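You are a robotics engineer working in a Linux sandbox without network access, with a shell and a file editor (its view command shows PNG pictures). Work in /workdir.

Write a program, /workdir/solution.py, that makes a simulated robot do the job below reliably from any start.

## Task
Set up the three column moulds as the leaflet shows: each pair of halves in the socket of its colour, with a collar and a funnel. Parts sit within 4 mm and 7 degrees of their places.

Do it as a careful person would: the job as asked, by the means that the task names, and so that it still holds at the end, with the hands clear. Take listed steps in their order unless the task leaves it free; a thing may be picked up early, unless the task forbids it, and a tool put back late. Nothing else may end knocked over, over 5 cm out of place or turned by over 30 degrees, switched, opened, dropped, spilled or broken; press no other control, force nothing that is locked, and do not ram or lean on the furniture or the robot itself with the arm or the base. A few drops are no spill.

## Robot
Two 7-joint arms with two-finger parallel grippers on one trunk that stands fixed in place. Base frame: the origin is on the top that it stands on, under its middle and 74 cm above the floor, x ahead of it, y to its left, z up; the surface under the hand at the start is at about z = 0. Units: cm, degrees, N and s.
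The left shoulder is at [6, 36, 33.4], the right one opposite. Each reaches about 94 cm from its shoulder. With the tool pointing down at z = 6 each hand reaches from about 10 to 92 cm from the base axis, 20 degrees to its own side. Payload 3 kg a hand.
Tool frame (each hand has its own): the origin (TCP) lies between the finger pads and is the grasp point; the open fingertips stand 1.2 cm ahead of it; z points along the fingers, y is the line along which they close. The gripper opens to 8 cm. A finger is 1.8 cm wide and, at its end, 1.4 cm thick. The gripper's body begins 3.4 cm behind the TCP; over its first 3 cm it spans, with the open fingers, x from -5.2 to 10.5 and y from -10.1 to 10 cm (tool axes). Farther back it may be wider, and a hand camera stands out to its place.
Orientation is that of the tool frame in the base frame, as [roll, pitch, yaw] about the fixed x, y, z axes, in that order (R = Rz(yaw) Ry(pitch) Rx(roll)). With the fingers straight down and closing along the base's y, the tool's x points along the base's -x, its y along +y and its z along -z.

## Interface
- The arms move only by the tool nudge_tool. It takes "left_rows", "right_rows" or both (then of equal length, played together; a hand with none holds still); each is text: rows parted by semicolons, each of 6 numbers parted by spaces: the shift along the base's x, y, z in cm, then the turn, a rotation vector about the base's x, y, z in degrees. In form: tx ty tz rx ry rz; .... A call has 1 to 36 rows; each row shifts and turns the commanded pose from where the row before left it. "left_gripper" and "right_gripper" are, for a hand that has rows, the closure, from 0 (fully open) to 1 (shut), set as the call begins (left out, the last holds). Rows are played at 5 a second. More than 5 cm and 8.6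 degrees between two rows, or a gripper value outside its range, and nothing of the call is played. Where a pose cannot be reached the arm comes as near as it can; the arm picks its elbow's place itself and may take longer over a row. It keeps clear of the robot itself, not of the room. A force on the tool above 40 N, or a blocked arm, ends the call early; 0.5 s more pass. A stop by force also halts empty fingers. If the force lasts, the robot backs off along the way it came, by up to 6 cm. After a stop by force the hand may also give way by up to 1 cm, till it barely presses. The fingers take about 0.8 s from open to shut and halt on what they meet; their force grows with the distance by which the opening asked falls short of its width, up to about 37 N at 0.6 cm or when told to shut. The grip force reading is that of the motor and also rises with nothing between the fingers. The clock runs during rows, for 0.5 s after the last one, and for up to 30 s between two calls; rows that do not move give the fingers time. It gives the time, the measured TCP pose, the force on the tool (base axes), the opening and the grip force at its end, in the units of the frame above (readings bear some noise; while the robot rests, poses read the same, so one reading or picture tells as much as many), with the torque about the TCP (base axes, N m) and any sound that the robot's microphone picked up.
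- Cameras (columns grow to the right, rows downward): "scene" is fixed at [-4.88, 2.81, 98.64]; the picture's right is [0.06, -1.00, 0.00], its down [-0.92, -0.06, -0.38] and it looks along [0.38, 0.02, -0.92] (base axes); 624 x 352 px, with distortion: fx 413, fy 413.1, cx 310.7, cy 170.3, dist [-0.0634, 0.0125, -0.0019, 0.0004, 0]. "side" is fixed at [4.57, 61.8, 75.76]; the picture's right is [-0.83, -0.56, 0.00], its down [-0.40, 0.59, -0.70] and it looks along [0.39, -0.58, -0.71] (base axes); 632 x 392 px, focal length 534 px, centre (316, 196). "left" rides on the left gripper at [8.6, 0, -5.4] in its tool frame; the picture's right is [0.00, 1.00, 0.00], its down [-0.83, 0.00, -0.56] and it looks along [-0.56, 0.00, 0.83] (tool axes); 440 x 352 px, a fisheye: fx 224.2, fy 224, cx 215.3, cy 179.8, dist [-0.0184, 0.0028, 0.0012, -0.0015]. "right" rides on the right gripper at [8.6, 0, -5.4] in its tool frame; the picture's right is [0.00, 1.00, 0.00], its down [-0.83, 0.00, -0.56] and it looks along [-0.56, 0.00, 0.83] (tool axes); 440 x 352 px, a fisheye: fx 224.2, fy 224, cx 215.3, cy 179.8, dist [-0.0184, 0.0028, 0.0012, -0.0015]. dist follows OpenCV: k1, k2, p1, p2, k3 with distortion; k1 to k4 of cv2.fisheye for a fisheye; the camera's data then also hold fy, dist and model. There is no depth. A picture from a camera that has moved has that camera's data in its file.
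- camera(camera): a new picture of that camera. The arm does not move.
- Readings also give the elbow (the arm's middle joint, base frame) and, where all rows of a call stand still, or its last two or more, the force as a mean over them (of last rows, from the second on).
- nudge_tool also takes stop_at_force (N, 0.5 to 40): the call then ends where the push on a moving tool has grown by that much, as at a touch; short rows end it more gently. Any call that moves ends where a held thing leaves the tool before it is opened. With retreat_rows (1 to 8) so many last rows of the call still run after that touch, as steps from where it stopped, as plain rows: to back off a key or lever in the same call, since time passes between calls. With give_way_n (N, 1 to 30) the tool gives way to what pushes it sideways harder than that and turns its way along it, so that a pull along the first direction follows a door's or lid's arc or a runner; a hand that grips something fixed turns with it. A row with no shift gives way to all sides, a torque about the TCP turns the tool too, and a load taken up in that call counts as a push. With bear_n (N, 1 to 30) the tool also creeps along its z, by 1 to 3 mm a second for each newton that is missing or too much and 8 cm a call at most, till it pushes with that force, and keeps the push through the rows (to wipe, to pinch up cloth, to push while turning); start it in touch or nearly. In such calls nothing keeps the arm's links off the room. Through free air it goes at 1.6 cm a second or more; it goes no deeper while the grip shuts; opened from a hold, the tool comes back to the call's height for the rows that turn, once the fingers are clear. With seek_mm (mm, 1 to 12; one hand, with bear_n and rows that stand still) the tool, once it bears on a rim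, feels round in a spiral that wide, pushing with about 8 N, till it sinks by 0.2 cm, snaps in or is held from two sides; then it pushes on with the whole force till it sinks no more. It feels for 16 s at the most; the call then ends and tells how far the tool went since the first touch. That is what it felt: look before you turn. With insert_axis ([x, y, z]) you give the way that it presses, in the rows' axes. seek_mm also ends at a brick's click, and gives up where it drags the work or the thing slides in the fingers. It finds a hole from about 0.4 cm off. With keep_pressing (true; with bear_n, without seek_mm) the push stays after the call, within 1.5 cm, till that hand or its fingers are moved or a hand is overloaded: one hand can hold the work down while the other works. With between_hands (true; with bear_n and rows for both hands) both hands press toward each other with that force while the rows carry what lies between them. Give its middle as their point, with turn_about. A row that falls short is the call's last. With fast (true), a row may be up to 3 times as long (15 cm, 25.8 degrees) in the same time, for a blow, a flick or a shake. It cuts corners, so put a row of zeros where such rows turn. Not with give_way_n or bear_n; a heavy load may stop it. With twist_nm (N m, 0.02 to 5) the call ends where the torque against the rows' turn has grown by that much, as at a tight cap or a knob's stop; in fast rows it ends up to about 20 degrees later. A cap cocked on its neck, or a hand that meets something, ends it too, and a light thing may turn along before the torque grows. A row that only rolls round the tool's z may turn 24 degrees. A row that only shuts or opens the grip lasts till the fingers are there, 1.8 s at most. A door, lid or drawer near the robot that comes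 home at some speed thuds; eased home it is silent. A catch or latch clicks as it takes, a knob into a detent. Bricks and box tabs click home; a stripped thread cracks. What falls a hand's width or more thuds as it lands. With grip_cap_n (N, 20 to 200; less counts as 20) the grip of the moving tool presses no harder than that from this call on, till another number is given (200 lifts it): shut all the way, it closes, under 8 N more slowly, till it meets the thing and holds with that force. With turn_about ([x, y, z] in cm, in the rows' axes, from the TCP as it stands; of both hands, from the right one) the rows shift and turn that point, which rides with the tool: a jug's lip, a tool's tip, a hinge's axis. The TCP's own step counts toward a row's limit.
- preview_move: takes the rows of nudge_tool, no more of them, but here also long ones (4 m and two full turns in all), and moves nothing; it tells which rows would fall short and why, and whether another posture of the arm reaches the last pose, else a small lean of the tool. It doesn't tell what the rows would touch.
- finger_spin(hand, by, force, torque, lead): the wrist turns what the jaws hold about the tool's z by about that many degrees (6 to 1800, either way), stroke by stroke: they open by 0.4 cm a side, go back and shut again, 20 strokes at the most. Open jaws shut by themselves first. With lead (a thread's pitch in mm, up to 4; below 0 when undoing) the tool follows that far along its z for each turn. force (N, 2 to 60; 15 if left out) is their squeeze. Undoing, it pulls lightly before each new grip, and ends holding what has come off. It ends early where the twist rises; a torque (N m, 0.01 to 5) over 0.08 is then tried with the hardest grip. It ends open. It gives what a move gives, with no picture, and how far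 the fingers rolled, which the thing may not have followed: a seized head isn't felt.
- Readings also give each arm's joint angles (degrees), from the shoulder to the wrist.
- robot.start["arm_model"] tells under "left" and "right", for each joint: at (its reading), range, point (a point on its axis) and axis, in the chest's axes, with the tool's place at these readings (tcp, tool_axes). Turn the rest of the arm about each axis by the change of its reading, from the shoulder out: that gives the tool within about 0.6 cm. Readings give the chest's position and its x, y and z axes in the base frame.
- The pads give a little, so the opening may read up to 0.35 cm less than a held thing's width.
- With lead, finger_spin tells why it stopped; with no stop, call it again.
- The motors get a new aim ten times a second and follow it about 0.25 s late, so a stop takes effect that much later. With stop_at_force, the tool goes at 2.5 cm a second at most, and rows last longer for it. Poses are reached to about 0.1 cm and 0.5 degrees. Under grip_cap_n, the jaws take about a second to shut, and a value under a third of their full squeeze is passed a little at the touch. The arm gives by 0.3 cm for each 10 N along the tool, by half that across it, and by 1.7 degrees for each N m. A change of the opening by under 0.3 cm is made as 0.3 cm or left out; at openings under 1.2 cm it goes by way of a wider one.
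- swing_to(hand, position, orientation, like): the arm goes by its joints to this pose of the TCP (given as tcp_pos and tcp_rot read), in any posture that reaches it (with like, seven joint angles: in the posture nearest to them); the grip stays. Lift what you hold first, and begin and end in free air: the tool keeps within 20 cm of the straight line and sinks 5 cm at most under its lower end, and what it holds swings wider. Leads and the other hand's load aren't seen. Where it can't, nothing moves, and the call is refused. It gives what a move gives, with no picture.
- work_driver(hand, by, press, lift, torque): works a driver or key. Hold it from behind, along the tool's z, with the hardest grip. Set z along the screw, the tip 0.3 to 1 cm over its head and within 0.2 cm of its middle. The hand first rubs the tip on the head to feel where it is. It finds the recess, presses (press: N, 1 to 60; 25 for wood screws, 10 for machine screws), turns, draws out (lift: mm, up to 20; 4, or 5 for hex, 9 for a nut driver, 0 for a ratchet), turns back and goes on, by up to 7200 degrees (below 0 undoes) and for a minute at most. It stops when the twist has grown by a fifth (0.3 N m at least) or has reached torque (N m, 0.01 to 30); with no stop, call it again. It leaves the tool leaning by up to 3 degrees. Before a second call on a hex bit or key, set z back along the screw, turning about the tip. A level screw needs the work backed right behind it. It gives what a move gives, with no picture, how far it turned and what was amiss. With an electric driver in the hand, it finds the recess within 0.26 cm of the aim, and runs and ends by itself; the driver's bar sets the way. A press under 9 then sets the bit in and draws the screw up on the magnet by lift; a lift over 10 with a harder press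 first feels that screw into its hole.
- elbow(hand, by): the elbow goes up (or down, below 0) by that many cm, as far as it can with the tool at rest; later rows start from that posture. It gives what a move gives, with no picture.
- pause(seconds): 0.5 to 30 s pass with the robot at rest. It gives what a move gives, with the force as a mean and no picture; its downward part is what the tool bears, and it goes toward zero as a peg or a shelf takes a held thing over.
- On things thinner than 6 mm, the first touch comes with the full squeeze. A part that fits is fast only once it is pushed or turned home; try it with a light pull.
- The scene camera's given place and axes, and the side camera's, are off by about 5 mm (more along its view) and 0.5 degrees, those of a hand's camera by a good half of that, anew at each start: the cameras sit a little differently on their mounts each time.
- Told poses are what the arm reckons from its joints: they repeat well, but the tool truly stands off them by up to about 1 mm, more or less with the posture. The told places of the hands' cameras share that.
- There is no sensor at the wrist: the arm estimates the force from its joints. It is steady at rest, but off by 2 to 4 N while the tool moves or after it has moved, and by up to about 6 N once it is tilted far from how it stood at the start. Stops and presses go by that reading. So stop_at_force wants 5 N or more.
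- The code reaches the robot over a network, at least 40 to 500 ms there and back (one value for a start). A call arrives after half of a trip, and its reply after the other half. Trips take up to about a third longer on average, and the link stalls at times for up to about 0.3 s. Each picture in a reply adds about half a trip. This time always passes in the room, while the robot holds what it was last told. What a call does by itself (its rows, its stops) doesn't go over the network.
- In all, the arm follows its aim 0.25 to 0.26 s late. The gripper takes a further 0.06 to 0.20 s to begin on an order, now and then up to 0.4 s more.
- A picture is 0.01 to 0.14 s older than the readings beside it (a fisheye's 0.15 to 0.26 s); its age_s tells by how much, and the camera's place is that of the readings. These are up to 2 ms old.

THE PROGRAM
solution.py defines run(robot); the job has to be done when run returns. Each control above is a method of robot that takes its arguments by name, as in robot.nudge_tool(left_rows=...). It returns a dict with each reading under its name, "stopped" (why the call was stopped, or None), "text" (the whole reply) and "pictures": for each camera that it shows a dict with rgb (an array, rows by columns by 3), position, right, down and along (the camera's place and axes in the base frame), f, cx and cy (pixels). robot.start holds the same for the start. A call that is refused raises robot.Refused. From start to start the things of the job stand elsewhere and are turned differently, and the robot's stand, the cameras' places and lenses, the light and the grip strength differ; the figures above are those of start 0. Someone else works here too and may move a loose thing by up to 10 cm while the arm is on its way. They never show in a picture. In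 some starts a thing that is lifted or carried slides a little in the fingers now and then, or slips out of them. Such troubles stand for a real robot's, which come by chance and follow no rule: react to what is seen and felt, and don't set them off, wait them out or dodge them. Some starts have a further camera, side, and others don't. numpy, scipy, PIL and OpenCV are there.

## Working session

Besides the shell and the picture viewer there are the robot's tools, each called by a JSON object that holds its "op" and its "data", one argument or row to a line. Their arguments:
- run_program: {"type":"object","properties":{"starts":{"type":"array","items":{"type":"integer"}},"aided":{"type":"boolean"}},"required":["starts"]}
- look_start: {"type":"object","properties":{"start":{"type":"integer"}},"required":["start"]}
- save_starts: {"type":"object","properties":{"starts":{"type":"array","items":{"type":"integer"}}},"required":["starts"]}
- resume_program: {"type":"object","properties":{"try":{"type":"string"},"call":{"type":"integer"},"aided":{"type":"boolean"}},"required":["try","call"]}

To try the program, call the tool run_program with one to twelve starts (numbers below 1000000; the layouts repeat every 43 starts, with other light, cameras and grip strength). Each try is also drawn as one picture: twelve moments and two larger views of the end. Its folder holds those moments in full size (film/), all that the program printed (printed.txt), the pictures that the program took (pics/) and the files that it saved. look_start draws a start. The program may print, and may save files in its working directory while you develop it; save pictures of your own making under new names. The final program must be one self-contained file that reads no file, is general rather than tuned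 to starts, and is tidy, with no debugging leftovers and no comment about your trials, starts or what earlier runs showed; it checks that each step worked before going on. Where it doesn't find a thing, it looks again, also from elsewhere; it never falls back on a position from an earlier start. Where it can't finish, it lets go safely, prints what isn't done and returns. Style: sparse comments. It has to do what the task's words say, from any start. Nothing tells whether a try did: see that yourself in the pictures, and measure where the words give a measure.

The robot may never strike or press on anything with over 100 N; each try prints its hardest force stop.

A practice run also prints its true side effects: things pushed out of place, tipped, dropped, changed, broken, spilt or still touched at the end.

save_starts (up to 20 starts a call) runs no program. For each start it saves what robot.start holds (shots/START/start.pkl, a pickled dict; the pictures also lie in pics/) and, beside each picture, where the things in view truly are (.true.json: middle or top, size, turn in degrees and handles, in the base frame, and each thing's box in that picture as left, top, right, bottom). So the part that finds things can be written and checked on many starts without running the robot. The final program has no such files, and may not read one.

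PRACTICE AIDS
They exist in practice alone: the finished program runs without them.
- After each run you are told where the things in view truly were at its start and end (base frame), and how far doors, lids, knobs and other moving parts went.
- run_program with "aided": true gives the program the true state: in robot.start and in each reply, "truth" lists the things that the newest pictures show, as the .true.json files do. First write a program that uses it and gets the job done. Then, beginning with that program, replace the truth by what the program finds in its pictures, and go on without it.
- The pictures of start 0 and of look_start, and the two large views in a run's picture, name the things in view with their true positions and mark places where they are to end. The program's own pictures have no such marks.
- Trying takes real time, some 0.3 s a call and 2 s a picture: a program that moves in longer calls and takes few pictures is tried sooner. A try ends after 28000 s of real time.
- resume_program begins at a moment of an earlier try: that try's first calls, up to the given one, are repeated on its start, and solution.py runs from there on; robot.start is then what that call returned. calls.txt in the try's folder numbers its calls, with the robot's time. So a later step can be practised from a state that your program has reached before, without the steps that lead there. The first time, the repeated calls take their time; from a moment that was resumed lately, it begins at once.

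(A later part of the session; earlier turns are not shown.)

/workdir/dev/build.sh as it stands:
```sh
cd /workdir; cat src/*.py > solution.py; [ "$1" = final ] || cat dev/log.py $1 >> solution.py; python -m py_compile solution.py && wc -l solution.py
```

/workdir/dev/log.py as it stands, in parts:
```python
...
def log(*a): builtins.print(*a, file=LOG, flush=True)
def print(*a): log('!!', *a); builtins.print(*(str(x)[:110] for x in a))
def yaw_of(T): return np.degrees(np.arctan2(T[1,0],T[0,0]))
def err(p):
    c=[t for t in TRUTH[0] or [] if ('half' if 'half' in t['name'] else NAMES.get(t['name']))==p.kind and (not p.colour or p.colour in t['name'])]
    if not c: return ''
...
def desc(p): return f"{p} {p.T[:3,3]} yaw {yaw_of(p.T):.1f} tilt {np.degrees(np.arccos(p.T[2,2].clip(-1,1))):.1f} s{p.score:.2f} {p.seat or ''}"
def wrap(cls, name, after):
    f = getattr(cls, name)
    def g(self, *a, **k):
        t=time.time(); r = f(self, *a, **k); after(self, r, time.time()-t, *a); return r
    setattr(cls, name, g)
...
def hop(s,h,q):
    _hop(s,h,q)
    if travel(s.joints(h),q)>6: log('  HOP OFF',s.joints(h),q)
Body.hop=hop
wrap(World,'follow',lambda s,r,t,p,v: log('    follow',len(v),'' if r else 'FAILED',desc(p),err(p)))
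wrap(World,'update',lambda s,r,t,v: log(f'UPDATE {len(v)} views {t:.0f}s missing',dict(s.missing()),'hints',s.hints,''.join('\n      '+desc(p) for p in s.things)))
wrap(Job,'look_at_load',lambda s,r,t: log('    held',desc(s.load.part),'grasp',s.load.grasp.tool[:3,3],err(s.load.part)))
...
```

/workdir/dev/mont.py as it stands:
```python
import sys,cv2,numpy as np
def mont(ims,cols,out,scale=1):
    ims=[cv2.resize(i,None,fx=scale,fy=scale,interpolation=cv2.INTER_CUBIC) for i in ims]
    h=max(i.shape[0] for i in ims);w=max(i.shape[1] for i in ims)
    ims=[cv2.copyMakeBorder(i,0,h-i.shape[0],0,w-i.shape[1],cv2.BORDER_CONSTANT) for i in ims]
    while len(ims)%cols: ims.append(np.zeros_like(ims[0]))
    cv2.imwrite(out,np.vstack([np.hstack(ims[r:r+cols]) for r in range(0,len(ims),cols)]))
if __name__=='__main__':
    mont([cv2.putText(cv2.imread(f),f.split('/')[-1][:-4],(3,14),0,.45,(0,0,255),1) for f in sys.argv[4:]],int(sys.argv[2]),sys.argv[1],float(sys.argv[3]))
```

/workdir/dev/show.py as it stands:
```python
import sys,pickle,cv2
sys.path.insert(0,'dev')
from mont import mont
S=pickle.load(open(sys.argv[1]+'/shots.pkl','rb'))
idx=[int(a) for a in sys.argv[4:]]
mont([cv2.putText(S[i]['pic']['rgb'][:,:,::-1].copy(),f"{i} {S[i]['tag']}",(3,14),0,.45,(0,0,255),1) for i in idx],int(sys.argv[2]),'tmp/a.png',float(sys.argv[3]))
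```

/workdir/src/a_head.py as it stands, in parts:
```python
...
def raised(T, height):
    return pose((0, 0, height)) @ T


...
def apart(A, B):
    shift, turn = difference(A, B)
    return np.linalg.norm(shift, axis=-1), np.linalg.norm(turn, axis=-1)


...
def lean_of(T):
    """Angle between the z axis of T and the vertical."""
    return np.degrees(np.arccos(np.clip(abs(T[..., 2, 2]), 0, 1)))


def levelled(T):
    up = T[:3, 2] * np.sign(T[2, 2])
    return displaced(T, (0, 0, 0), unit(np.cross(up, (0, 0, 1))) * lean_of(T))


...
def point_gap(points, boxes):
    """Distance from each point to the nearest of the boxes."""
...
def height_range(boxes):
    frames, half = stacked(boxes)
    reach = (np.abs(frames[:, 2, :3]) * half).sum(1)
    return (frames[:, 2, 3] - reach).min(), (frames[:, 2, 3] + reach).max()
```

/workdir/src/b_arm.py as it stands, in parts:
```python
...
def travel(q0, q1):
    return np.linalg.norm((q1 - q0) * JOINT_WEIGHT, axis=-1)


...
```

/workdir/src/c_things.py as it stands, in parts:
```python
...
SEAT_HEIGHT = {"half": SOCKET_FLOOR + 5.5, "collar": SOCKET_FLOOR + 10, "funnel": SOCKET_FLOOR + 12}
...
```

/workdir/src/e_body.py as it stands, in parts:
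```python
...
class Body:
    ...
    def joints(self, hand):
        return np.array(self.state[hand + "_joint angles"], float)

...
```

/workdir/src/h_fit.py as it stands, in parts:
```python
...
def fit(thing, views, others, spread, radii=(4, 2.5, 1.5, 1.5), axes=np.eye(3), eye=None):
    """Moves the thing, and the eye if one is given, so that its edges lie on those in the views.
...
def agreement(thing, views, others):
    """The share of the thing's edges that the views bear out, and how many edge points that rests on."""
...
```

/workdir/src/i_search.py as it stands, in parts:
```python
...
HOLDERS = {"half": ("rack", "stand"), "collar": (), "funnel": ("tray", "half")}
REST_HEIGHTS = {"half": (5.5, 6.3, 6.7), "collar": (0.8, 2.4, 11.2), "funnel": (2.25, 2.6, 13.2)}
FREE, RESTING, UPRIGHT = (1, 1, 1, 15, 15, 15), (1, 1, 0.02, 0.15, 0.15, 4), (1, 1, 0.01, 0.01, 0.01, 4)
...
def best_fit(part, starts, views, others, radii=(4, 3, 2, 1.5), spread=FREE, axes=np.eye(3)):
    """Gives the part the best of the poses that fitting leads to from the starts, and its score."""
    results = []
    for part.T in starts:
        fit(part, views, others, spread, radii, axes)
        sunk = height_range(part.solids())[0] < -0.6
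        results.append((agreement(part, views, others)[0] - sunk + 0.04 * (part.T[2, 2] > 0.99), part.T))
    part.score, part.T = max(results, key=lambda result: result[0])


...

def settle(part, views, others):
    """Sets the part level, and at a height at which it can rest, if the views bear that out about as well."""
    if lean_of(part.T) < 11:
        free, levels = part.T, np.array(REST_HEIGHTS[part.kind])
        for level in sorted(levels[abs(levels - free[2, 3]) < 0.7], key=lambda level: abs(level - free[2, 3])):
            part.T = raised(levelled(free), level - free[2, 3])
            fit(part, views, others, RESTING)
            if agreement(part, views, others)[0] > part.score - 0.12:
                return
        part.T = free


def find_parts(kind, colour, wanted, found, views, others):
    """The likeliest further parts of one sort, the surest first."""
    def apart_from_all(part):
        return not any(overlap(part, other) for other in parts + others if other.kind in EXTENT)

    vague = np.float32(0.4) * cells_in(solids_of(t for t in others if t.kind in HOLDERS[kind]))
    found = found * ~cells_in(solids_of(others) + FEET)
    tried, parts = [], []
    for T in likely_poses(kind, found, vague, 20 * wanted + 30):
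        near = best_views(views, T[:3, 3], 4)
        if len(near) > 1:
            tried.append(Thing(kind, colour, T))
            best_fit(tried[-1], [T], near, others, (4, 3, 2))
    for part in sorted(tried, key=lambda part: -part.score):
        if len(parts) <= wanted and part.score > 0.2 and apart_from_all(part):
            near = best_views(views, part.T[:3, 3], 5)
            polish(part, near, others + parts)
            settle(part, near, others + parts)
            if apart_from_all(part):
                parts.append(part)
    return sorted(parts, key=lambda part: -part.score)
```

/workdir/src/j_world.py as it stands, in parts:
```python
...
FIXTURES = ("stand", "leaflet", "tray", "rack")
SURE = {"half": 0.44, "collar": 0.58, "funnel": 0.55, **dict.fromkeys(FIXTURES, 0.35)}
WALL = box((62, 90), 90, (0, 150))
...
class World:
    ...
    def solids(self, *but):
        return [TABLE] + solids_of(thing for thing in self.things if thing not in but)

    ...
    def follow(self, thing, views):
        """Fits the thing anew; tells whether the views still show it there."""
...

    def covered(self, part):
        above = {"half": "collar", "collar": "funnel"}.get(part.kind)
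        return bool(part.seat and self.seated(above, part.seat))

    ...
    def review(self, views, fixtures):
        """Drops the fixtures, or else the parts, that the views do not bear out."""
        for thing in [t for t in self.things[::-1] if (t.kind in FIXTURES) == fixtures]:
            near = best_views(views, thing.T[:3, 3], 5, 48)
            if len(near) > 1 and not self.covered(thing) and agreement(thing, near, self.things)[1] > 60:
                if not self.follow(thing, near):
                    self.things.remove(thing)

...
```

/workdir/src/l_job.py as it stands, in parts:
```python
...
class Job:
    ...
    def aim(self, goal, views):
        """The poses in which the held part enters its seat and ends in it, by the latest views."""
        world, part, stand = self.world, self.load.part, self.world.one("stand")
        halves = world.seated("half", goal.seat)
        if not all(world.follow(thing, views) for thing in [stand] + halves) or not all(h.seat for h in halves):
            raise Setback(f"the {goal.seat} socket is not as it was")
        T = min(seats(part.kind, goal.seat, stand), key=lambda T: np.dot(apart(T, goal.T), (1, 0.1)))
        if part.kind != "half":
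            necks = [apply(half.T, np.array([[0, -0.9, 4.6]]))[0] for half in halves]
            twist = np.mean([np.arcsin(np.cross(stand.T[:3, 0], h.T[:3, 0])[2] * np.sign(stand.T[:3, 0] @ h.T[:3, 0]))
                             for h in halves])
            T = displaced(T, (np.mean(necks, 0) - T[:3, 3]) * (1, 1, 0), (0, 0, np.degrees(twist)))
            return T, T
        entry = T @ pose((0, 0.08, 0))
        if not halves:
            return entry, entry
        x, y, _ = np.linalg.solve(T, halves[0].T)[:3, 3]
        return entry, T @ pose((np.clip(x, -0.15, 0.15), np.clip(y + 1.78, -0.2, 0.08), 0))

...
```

```bash
cd /workdir && sed -n '149,154p;186,191p;504,518p;587,593p' runs/012_start0/log.txt | cut -c1-170
```

```text
GOAL yellow [25.8   3.13  6.71] tilt 0.0 lean 1.0 0.0s
  shot 43 look_at_load<g t329.3 right [25.81, 2.62, 25.53] gap 3.94
    held yellow half [25.79  3.17 20.36] yaw 179.4 tilt 0.2 s0.76  grasp [-0.03  0.53  5.17] ERR [-0.01  0.17 -0.24] y-0.6 true tilt 1
    follow 1  stand [25.79  3.98  0.01] yaw 179.5 tilt 0.0 s0.92  ERR [-0.01 -0.02  0.  ] y0.5 true tilt 0
    follow 1  yellow half [25.76  5.04  7.3 ] yaw 179.5 tilt 1.3 s0.65  ERR [0.06 0.14 0.6 ] y-179.5 true tilt 0
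!! Setback: the yellow socket is not as it was
GOAL yellow [25.81  3.1   6.7 ] tilt 0.0 lean 1.0 0.0s
  shot 48 look_at_load<g t356.2 right [25.82, 2.71, 25.46] gap 3.94
    held yellow half [25.82  3.2  20.29] yaw 179.7 tilt 0.4 s0.74  grasp [-0.03  0.51  5.17] ERR [ 0.02  0.2  -0.21] y-0.3 true tilt 1
    follow 1  stand [25.8   4.01  0.  ] yaw 179.4 tilt 0.0 s0.93  ERR [-0.    0.01  0.  ] y0.4 true tilt 0
    follow 1  yellow half [25.85  4.79  6.7 ] yaw -11.6 tilt 180.0 s0.64  ERR [ 0.15 -0.11  0.  ] y-10.6 true tilt 0
!! Setback: the yellow socket is not as it was
GOAL green [34.35  3.88 11.18] tilt 0.0 lean 1.0 0.0s
  HOP OFF [ 55.3  -3.6  -6.9 150.4   0.   33.7  47.9] [ 48.91  -3.77  -0.34 150.59   0.88  33.34  47.31]
  shot 102 look_at_load<g t691.5 left [34.27, 3.83, 17.08] gap 4.22
    held collar [34.34  3.87 15.94] yaw -0.7 tilt 0.2 s0.78  grasp [-0.07 -0.03  1.14] ERR [ 0.04 -0.03 -0.06] y-0.7 true tilt 0
    follow 1  stand [25.74  4.02 -0.02] yaw 179.3 tilt 0.0 s0.90  ERR [-0.06  0.02  0.  ] y-0.7 true tilt 0
    follow 1  green half [34.19  2.97  6.7 ] yaw 177.7 tilt 0.0 s0.60 green ERR [-0.01 -0.03  0.  ] y-2.3 true tilt 0
    follow 1  green half [34.23  4.79  6.7 ] yaw 1.4 tilt 0.0 s0.62 green ERR [-0.07 -0.01 -0.  ] y1.4 true tilt 0
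    aim [array([-8.49,  0.04, 11.2 ]), array([-8.49,  0.04, 11.2 ])]
  feel [34.15, 3.93, 16.66] F[0.7, 0.3, 3.6] gap 4.22 margin 23  left [ 0.02 -0.08 -0.03]
  shot 103 look_at_load<g t695.1 left [34.14, 3.92, 16.67] gap 4.22
    held collar [34.21  3.96 15.51] yaw -0.7 tilt 0.2 s0.76  grasp [-0.08 -0.04  1.16] ERR [ 0.01 -0.04  0.01] y-0.7 true tilt 0
    follow 2  stand [25.74  4.02 -0.01] yaw 179.3 tilt 0.0 s0.95  ERR [-0.06  0.02  0.  ] y-0.7 true tilt 0
    follow 2  green half [34.44  2.92  6.3 ] yaw 178.2 tilt 0.0 s0.69  ERR [ 0.24 -0.08 -0.4 ] y-1.8 true tilt 0
    follow 2  green half [34.22  4.83  6.7 ] yaw 2.4 tilt 0.0 s0.62 green ERR [-0.08  0.03 -0.  ] y2.4 true tilt 0
!! Setback: the green socket is not as it was
GOAL yellow [25.76  4.01 11.19] tilt 0.0 lean 1.0 0.0s
  shot 116 look_at_load<g t768.8 left [25.79, 4.07, 17.16] gap 4.22
    held collar [25.79  4.03 16.03] yaw 179.2 tilt 0.1 s0.76  grasp [ 0.   -0.04  1.13] ERR [-0.01 -0.07  0.03] y0.2 true tilt 1
    follow 1  stand [25.76  3.99 -0.01] yaw 179.4 tilt 0.0 s0.93  ERR [-0.04 -0.01  0.  ] y-0.6 true tilt 0
    follow 1  yellow half [25.52  4.92  6.3 ] yaw -1.3 tilt 0.0 s0.65  ERR [-0.18  0.02 -0.4 ] y-1.3 true tilt 0
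    follow 1  yellow half [25.53  3.03  6.3 ] yaw 180.0 tilt 0.0 s0.45  ERR [-0.27 -0.07 -0.4 ] y-0.0 true tilt 0
!! Setback: the yellow socket is not as it was
```

```bash
cd /workdir && python - <<'E'
s=open('src/i_search.py').read()
i=s.index("def settle");j=s.index("def find_parts")
s=s[:i]+'''def settle(part, views, others):
    """Sets the part level on what it stands on, if the views bear that out about as well."""
    free, levels = part.T, REST_HEIGHTS[part.kind]
    under = [t.kind for t in others if t.kind in levels and point_gap(free[:3, 3] * (1, 1, 0), t.solids()) < 0.05]
    drop = free[2, 3] - levels[(under + ["table"])[0]]
    if lean_of(free) < 11 and abs(drop) < 0.8:
        part.T = raised(levelled(free), -drop)
        fit(part, views, others, RESTING, (6, 4, 2.5, 1.5, 1.5))
        if agreement(part, views, others)[0] < part.score - 0.12:
            part.T = free


'''+s[j:]
s=s.replace('''REST_HEIGHTS = {"half": (5.5, 6.3, 6.7), "collar": (0.8, 2.4, 11.2), "funnel": (2.25, 2.6, 13.2)}''','''REST_HEIGHTS = {"half": {"table": 5.5, "rack": 6.3, "stand": SEAT_HEIGHT["half"]},
                "collar": {"table": 0.8, "tray": 2.4, "stand": SEAT_HEIGHT["collar"]},
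                "funnel": {"table": 2.25, "tray": 2.6, "stand": SEAT_HEIGHT["funnel"]}}''')
s=s.replace('''    results = []
    for part.T in starts:
        fit(part, views, others, spread, radii, axes)
        sunk = height_range(part.solids())[0] < -0.6
        results.append((agreement(part, views, others)[0] - sunk + 0.04 * (part.T[2, 2] > 0.99), part.T))
    part.score, part.T = max(results, key=lambda result: result[0])''','''    results = []
    for part.T in starts:
        fit(part, views, others, spread, radii, axes)
        score = agreement(part, views, others)[0] - (height_range(part.solids())[0] < -0.6)
        results.append((score + 0.05 * (part.T[2, 2] > 0.98) + 0.02 * (not results), score, part.T))
    _, part.score, part.T = max(results, key=lambda result: result[0])''')
s=s.replace("Gives the part the best of the poses that fitting leads to from the starts, and its score.","Fits the part from each start and keeps the best; in doubt, the upright or the first.")
open('src/i_search.py','w').write(s)

s=open('src/j_world.py').read()
s=s.replace('''SURE = {"half": 0.44, "collar": 0.58, "funnel": 0.55,''','''SURE = {"half": 0.42, "collar": 0.56, "funnel": 0.52,''')
s=s.replace('''    def covered(self''','''    def track(self, part, views):
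        """Corrects a seated part's pose a little; tells whether the views, as far as they show it, agree."""
        before = part.T
        fit(part, views, self.things, (0.1, 0.1, 0.01, 0.15, 0.15, 0.3))
        score, count = agreement(part, views, self.things)
        if score < 0.25 or apart(before, part.T)[0] > 0.4:
            part.T = before
            return count < 30
        return True

    def covered(self''')
s=s.replace('''                if not self.follow(thing, near):
''','''                steady = thing.seat and self.track(thing, near) and agreement(thing, near, self.things)[0] > SURE[thing.kind]
                if not steady and not self.follow(thing, near):
''')
open('src/j_world.py','w').write(s)

s=open('src/l_job.py').read()
s=s.replace("if not all(world.follow(thing, views) for thing in [stand] + halves) or not all(h.seat for h in halves):","if not world.follow(stand, views) or not all(world.track(half, views) for half in halves):")
open('src/l_job.py','w').write(s)
s=open('dev/log.py').read()
s=s.replace("wrap(World,'update'","wrap(World,'track',lambda s,r,t,p,v: log('    track',len(v),'' if r else 'FAILED',desc(p),np.round(agreement(p,v,s.things),2),err(p)))\nwrap(World,'update'")
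s=s.replace("def print(*a): log('!!', *a); builtins.print(*(str(x)[:110] for x in a))","SAID=[]\ndef print(*a):\n    log('!!', *a); SAID.append(a)\n    if len(SAID)<7 or 'All' in a[0]: builtins.print(*(str(x)[:110] for x in a))")
s=s.replace("travel(s.joints(h),q)>6","travel(s.joints(h),q)>15")
open('dev/log.py','w').write(s)
E
sh dev/build.sh
```

```text
1784 solution.py
```

{"op": "run_program", "data": {
  "starts": [0,12],
  "aided": true
}}

```text
start 0: the program ran to its end; ended at 840 s after 529 calls; force stops 0; side effects: none; picture: runs/013_start0/film.png
truly, at the start (base frame, cm): column stand middle [25.8, 4.0, 1.7], turned 180.0 degrees; green column half middle [26.9, 31.1, 6.3], turned -90.0 degrees; green column half middle [32.5, 23.9, 6.3], turned -90.0 degrees; column collar middle [26.9, -19.9, 2.4], turned -90.0 degrees; pouring funnel middle [26.9, -27.3, 2.6], turned 90.0 degrees; yellow column half middle [26.9, 23.9, 6.3], turned 90.0 degrees; yellow column half middle [38.1, 31.1, 6.3], turned -90.0 degrees; column collar middle [33.5, -19.9, 2.4], turned -90.0 degrees; pouring funnel middle [33.5, -27.3, 2.6], turned 90.0 degrees; purple column half middle [32.5, 31.1, 6.3], turned 90.0 degrees; purple column half middle [38.1, 23.9, 6.3], turned 90.0 degrees; column collar middle [40.1, -19.9, 2.4], turned -90.0 degrees; pouring funnel middle [40.1, -27.3, 2.6], turned 90.0 degrees; column mould leaflet middle [56.4, 4.5, 13.3], turned -92.0 degrees; funnel holder middle [33.5, -23.5, 0.8], turned -90.0 degrees; shell holder middle [32.5, 27.5, 1.4], turned -90.0 degrees
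truly, at the end (base frame, cm): column stand middle [25.8, 4.0, 1.7], turned 179.0 degrees; green column half middle [34.3, 4.8, 6.7], turned -1.0 degrees; green column half middle [34.3, 3.0, 6.7], turned 179.0 degrees; column collar middle [34.2, 3.9, 11.2], turned 0.0 degrees; pouring funnel middle [17.1, 4.1, 13.2], turned 89.0 degrees; yellow column half middle [25.7, 5.0, 6.7], turned -1.0 degrees; yellow column half middle [25.7, 3.2, 6.7], turned 179.0 degrees; column collar middle [25.8, 4.1, 11.2], turned 179.0 degrees; pouring funnel middle [34.4, 3.9, 13.2], turned 93.0 degrees; purple column half middle [17.2, 5.0, 6.7], turned -1.0 degrees; purple column half middle [17.2, 3.2, 6.7], turned 179.0 degrees; column collar middle [17.3, 4.1, 11.2], turned -1.0 degrees; pouring funnel middle [25.7, 4.0, 13.2], turned 96.0 degrees
Setback: the funnel is not where it was
Setback: the funnel is not where it was
All three moulds are set up.

start 12: the program ran to its end; ended at 978 s after 676 calls; force stops 0; side effects: none; picture: runs/013_start12/film.png
truly, at the start (base frame, cm): column stand middle [27.9, -1.8, 1.7], turned -5.0 degrees; green column half middle [21.9, 31.1, 6.3], turned -90.0 degrees; green column half middle [27.5, 23.9, 6.3], turned -90.0 degrees; column collar middle [21.6, -20.2, 2.4], turned -98.0 degrees; pouring funnel middle [18.8, -35.0, 1.8], turned -179.0 degrees; yellow column half middle [21.9, 23.9, 6.3], turned 90.0 degrees; yellow column half middle [21.9, 18.9, 5.5], turned 5.0 degrees; column collar middle [28.2, -21.0, 2.4], turned -98.0 degrees; pouring funnel middle [27.2, -28.4, 2.6], turned 82.0 degrees; purple column half middle [27.5, 31.1, 6.3], turned 90.0 degrees; purple column half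 middle [33.1, 23.9, 6.3], turned 90.0 degrees; column collar middle [38.8, -19.7, 1.8], turned -79.0 degrees; pouring funnel middle [33.7, -29.3, 2.6], turned 82.0 degrees; masking tape middle [61.5, -44.0, 1.3], turned 90.0 degrees; column mould leaflet middle [53.7, 3.3, 13.3], turned -89.0 degrees; ball of twine middle [63.0, 49.0, 3.5], turned 120.0 degrees
truly, at the end (base frame, cm): column stand middle [27.9, -1.8, 1.7], turned -5.0 degrees; green column half middle [19.5, -0.2, 6.7], turned -5.0 degrees; green column half middle [19.3, -2.0, 6.7], turned 175.0 degrees; column collar middle [19.3, -1.1, 11.2], turned 175.0 degrees; pouring funnel middle [18.8, -35.0, 1.8], turned -179.0 degrees; yellow column half middle [27.9, -0.9, 6.7], turned -5.0 degrees; yellow column half middle [27.8, -2.7, 6.7], turned 175.0 degrees; column collar middle [36.3, -2.5, 11.2], turned 175.0 degrees; pouring funnel middle [27.9, -1.9, 13.2], turned 78.0 degrees; purple column half middle [36.4, -1.7, 6.7], turned -5.0 degrees; purple column half middle [36.3, -3.5, 6.7], turned 175.0 degrees; column collar middle [27.8, -1.7, 11.2], turned 175.0 degrees; pouring funnel middle [19.3, -1.2, 13.2], turned 79.0 degrees
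Setback: the purple half cannot be made out in the fingers
Setback: the purple half cannot be made out in the fingers
Setback: the funnel is not where it was
Setback: there is no way to take a funnel for the purple column
Setback: there is no way to take a funnel for the purple column
Setback: there is no way to take a funnel for the purple column
```

```bash
cd /workdir && ls runs/013_start0 && cat > dev/why.sh <<'E'
# usage: why.sh run [before] [max]
grep -B${2:-4} -m${3:-4} "^!! Setback" /workdir/runs/$1/log.txt | cut -c1-175
E
sh dev/why.sh 013_start0 4; sh dev/why.sh 013_start12 4 4; grep -E "held" runs/013_start12/log.txt | awk '{for(i=1;i<=NF;i++) if($i ~ /^s0/) printf "%s%s ", substr($2,1,1), $i}'
```

```text
calls.txt
film
film.png
log.txt
pics
printed.txt
shots.pkl
solution.py
PICK ('funnel', 'yellow') left funnel [ 40.01 -27.18   2.6 ] yaw 1.4 tilt 0.0 s0.66  w 4.65 at [0.  0.  1.7] lean 0.0 0.0 0.1s
  grip 5.7 [40.0, -27.17, 22.11] F[1.6, 0.9, 2.0] gap 5.67 margin 51  0.0
  shot 96 pick_up<work t664.9 left [39.99, -27.17, 22.11] gap 5.67
    follow 1 FAILED funnel [ 40.01 -27.18   2.6 ] yaw 1.4 tilt 0.0 s-0.34  ERR [-0.09  0.12 -0.  ] y0.0 true tilt 0
!! Setback: the funnel is not where it was
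--
PICK ('funnel', 'purple') left funnel [ 27.01 -27.29   2.6 ] yaw -1.2 tilt 0.0 s0.63  w 4.65 at [0.  0.  1.7] lean 0.0 0.0 1.0s
  grip 5.7 [27.02, -27.25, 22.11] F[1.9, 1.9, 1.1] gap 5.67 margin 64  0.0
  shot 108 pick_up<work t741.5 left [27.02, -27.25, 22.11] gap 5.67
    follow 1 FAILED funnel [ 27.01 -27.29   2.6 ] yaw -1.2 tilt 0.0 s-0.34  ERR [ 0.11  0.01 -0.  ] y0.0 true tilt 0
!! Setback: the funnel is not where it was
    track 2  purple half [36.3  -3.51  6.7 ] yaw 175.6 tilt 0.0 s0.77 purple [  0.57 142.5 ] ERR [-0.   -0.01 -0.  ] y0.6 true tilt 0
    aim [array([8.5 , 0.98, 6.7 ]), array([8.53, 0.83, 6.7 ])]
  feel [36.52, -1.04, 12.65] F[-0.1, -0.1, 0.8] gap 4.37 margin 30  left [-0.01  0.01  0.04]
  shot 61 look_at_load<g t405.3 right [36.51, -1.03, 12.65] gap 4.37
!! Setback: the purple half cannot be made out in the fingers
--
    track 2  purple half [36.31 -3.49  6.7 ] yaw 175.6 tilt 0.1 s0.77 purple [  0.57 142.27] ERR [ 0.01  0.01 -0.  ] y0.6 true tilt 0
    aim [array([8.5 , 0.98, 6.7 ]), array([8.54, 0.85, 6.7 ])]
  feel [36.46, -1.04, 12.73] F[1.6, -1.3, 1.8] gap 4.37 margin 29  left [ 0.05  0.02 -0.02]
  shot 68 look_at_load<g t440.0 right [36.47, -1.03, 12.76] gap 4.37
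!! Setback: the purple half cannot be made out in the fingers
--
PICK ('collar', 'purple') left funnel [ 27.28 -28.42   2.59] yaw -3.7 tilt 0.0 s0.61  w 4.65 at [0.  0.  1.7] lean 10.0 10.0 3.2s
  grip 5.7 [27.23, -28.43, 18.82] F[0.3, 1.6, 1.0] gap 5.74 margin 64  0.0
  shot 101 pick_up<work t638.3 left [27.23, -28.43, 18.83] gap 5.74
    follow 1 FAILED funnel [ 27.28 -28.42   2.59] yaw -3.7 tilt 0.0 s-0.36  ERR [ 0.08 -0.02 -0.01] y0.0 true tilt 0
!! Setback: the funnel is not where it was
--
  shot 127 put_down<work t784.0 left [27.78, -1.76, 17.64] gap 5.66
  shot 128 put_down<work t786.1 left [27.78, -1.76, 22.12] gap 5.66
    follow 2  stand [27.91 -1.79 -0.  ] yaw -4.9 tilt 0.0 s0.93  ERR [0.01 0.01 0.  ] y0.1 true tilt 0
    follow 2  funnel [27.86 -1.68 13.2 ] yaw -8.0 tilt 0.0 s0.58 yellow ERR [-0.04  0.22 -0.  ] y0.0 true tilt 0
!! Setback: there is no way to take a funnel for the purple column
gs0.81 gs0.83 gs0.81 gs0.76 gs0.76 gs0.69 gs0.75 gs0.71 ys0.61 ys0.63 ys0.62 ys0.63 ys0.76 ys0.72 ys0.74 ys0.71 ps0.77 ps0.77 ps0.76 ps0.76 ps0.62 ps0.61 ps0.39 ps0.63 ps0.60 ps0.36 ps0.66 ps0.66 ps0.67 ps0.69 ps0.74 ps0.74 cs0.73 cs0.65 cs0.63 cs0.69 cs0.60 cs0.65 cs0.68 cs0.63 cs0.64 cs0.64 cs0.65 cs0.65 fs0.63 fs0.62 fs0.59 fs0.56 fs0.65 fs0.55 fs0.60 fs0.52 
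```

```bash
cd /workdir && grep -E "^(PICK|GOAL)" runs/013_start12/log.txt | cut -c1-150 | tail -18; python dev/show.py runs/013_start12 3 1.2 60 61 100
```

```text
PICK ('half', 'purple') right purple half [27.48 31.13  6.3 ] yaw 89.9 tilt 0.0 s0.63  w 4.4 at [0.   0.55 3.2 ] lean 0.0 0.0 0.8s
GOAL purple [36.43 -1.65  6.69] tilt 0.0 lean 1.0 0.0s
GOAL purple [36.47 -1.65  6.69] tilt 0.0 lean 1.0 0.0s
GOAL None [32.  12.   5.5] tilt 0.0 lean 1.0 0.2s
PICK ('half', 'purple') right purple half [32.02 12.03  5.49] yaw -89.8 tilt 0.1 s0.56  w 4.4 at [0.   0.55 3.2 ] lean 0.0 0.0 0.8s
GOAL purple [36.46 -1.65  6.69] tilt 0.0 lean 1.0 0.0s
PICK ('collar', 'green') left collar [ 28.26 -21.14   2.4 ] yaw -97.7 tilt 0.0 s0.64  w 4.3 at [0.  0.  1.1] lean 0.0 0.0 2.0s
PICK ('collar', 'green') left collar [ 21.74 -20.26   2.4 ] yaw -97.8 tilt 0.0 s0.68  w 4.3 at [0.  0.  1.1] lean 0.0 0.0 1.2s
GOAL green [19.44 -1.12 11.19] tilt 0.0 lean 0.0 0.0s
PICK ('collar', 'yellow') left collar [ 38.85 -19.67   1.75] yaw 101.2 tilt 23.5 s0.71  w 5.1 at [0.   0.   1.24] lean 10.0 14.0 0.8s
GOAL yellow [27.87 -1.84 11.19] tilt 0.0 lean 9.0 0.0s
PICK ('collar', 'purple') left funnel [ 27.28 -28.42   2.59] yaw -3.7 tilt 0.0 s0.61  w 4.65 at [0.  0.  1.7] lean 10.0 10.0 3.2s
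PICK ('collar', 'purple') left collar [ 28.16 -21.03   2.4 ] yaw -97.6 tilt 0.0 s0.68  w 4.3 at [0.  0.  1.1] lean 0.0 0.0 0.3s
GOAL purple [36.37 -2.58 11.19] tilt 0.0 lean 1.0 0.0s
PICK ('funnel', 'green') left funnel [ 33.75 -29.13   2.6 ] yaw 0.5 tilt 0.0 s0.65  w 4.65 at [0.  0.  1.7] lean 0.0 0.0 0.3s
GOAL green [19.46 -1.07 13.2 ] tilt 0.0 lean 1.0 0.2s
PICK ('funnel', 'yellow') left funnel [ 27.16 -28.48   2.11] yaw -3.4 tilt 5.3 s0.65  w 4.65 at [0.  0.  1.7] lean 0.0 5.0 0.6s
GOAL yellow [27.87 -1.79 13.2 ] tilt 0.0 lean 1.0 0.0s
```

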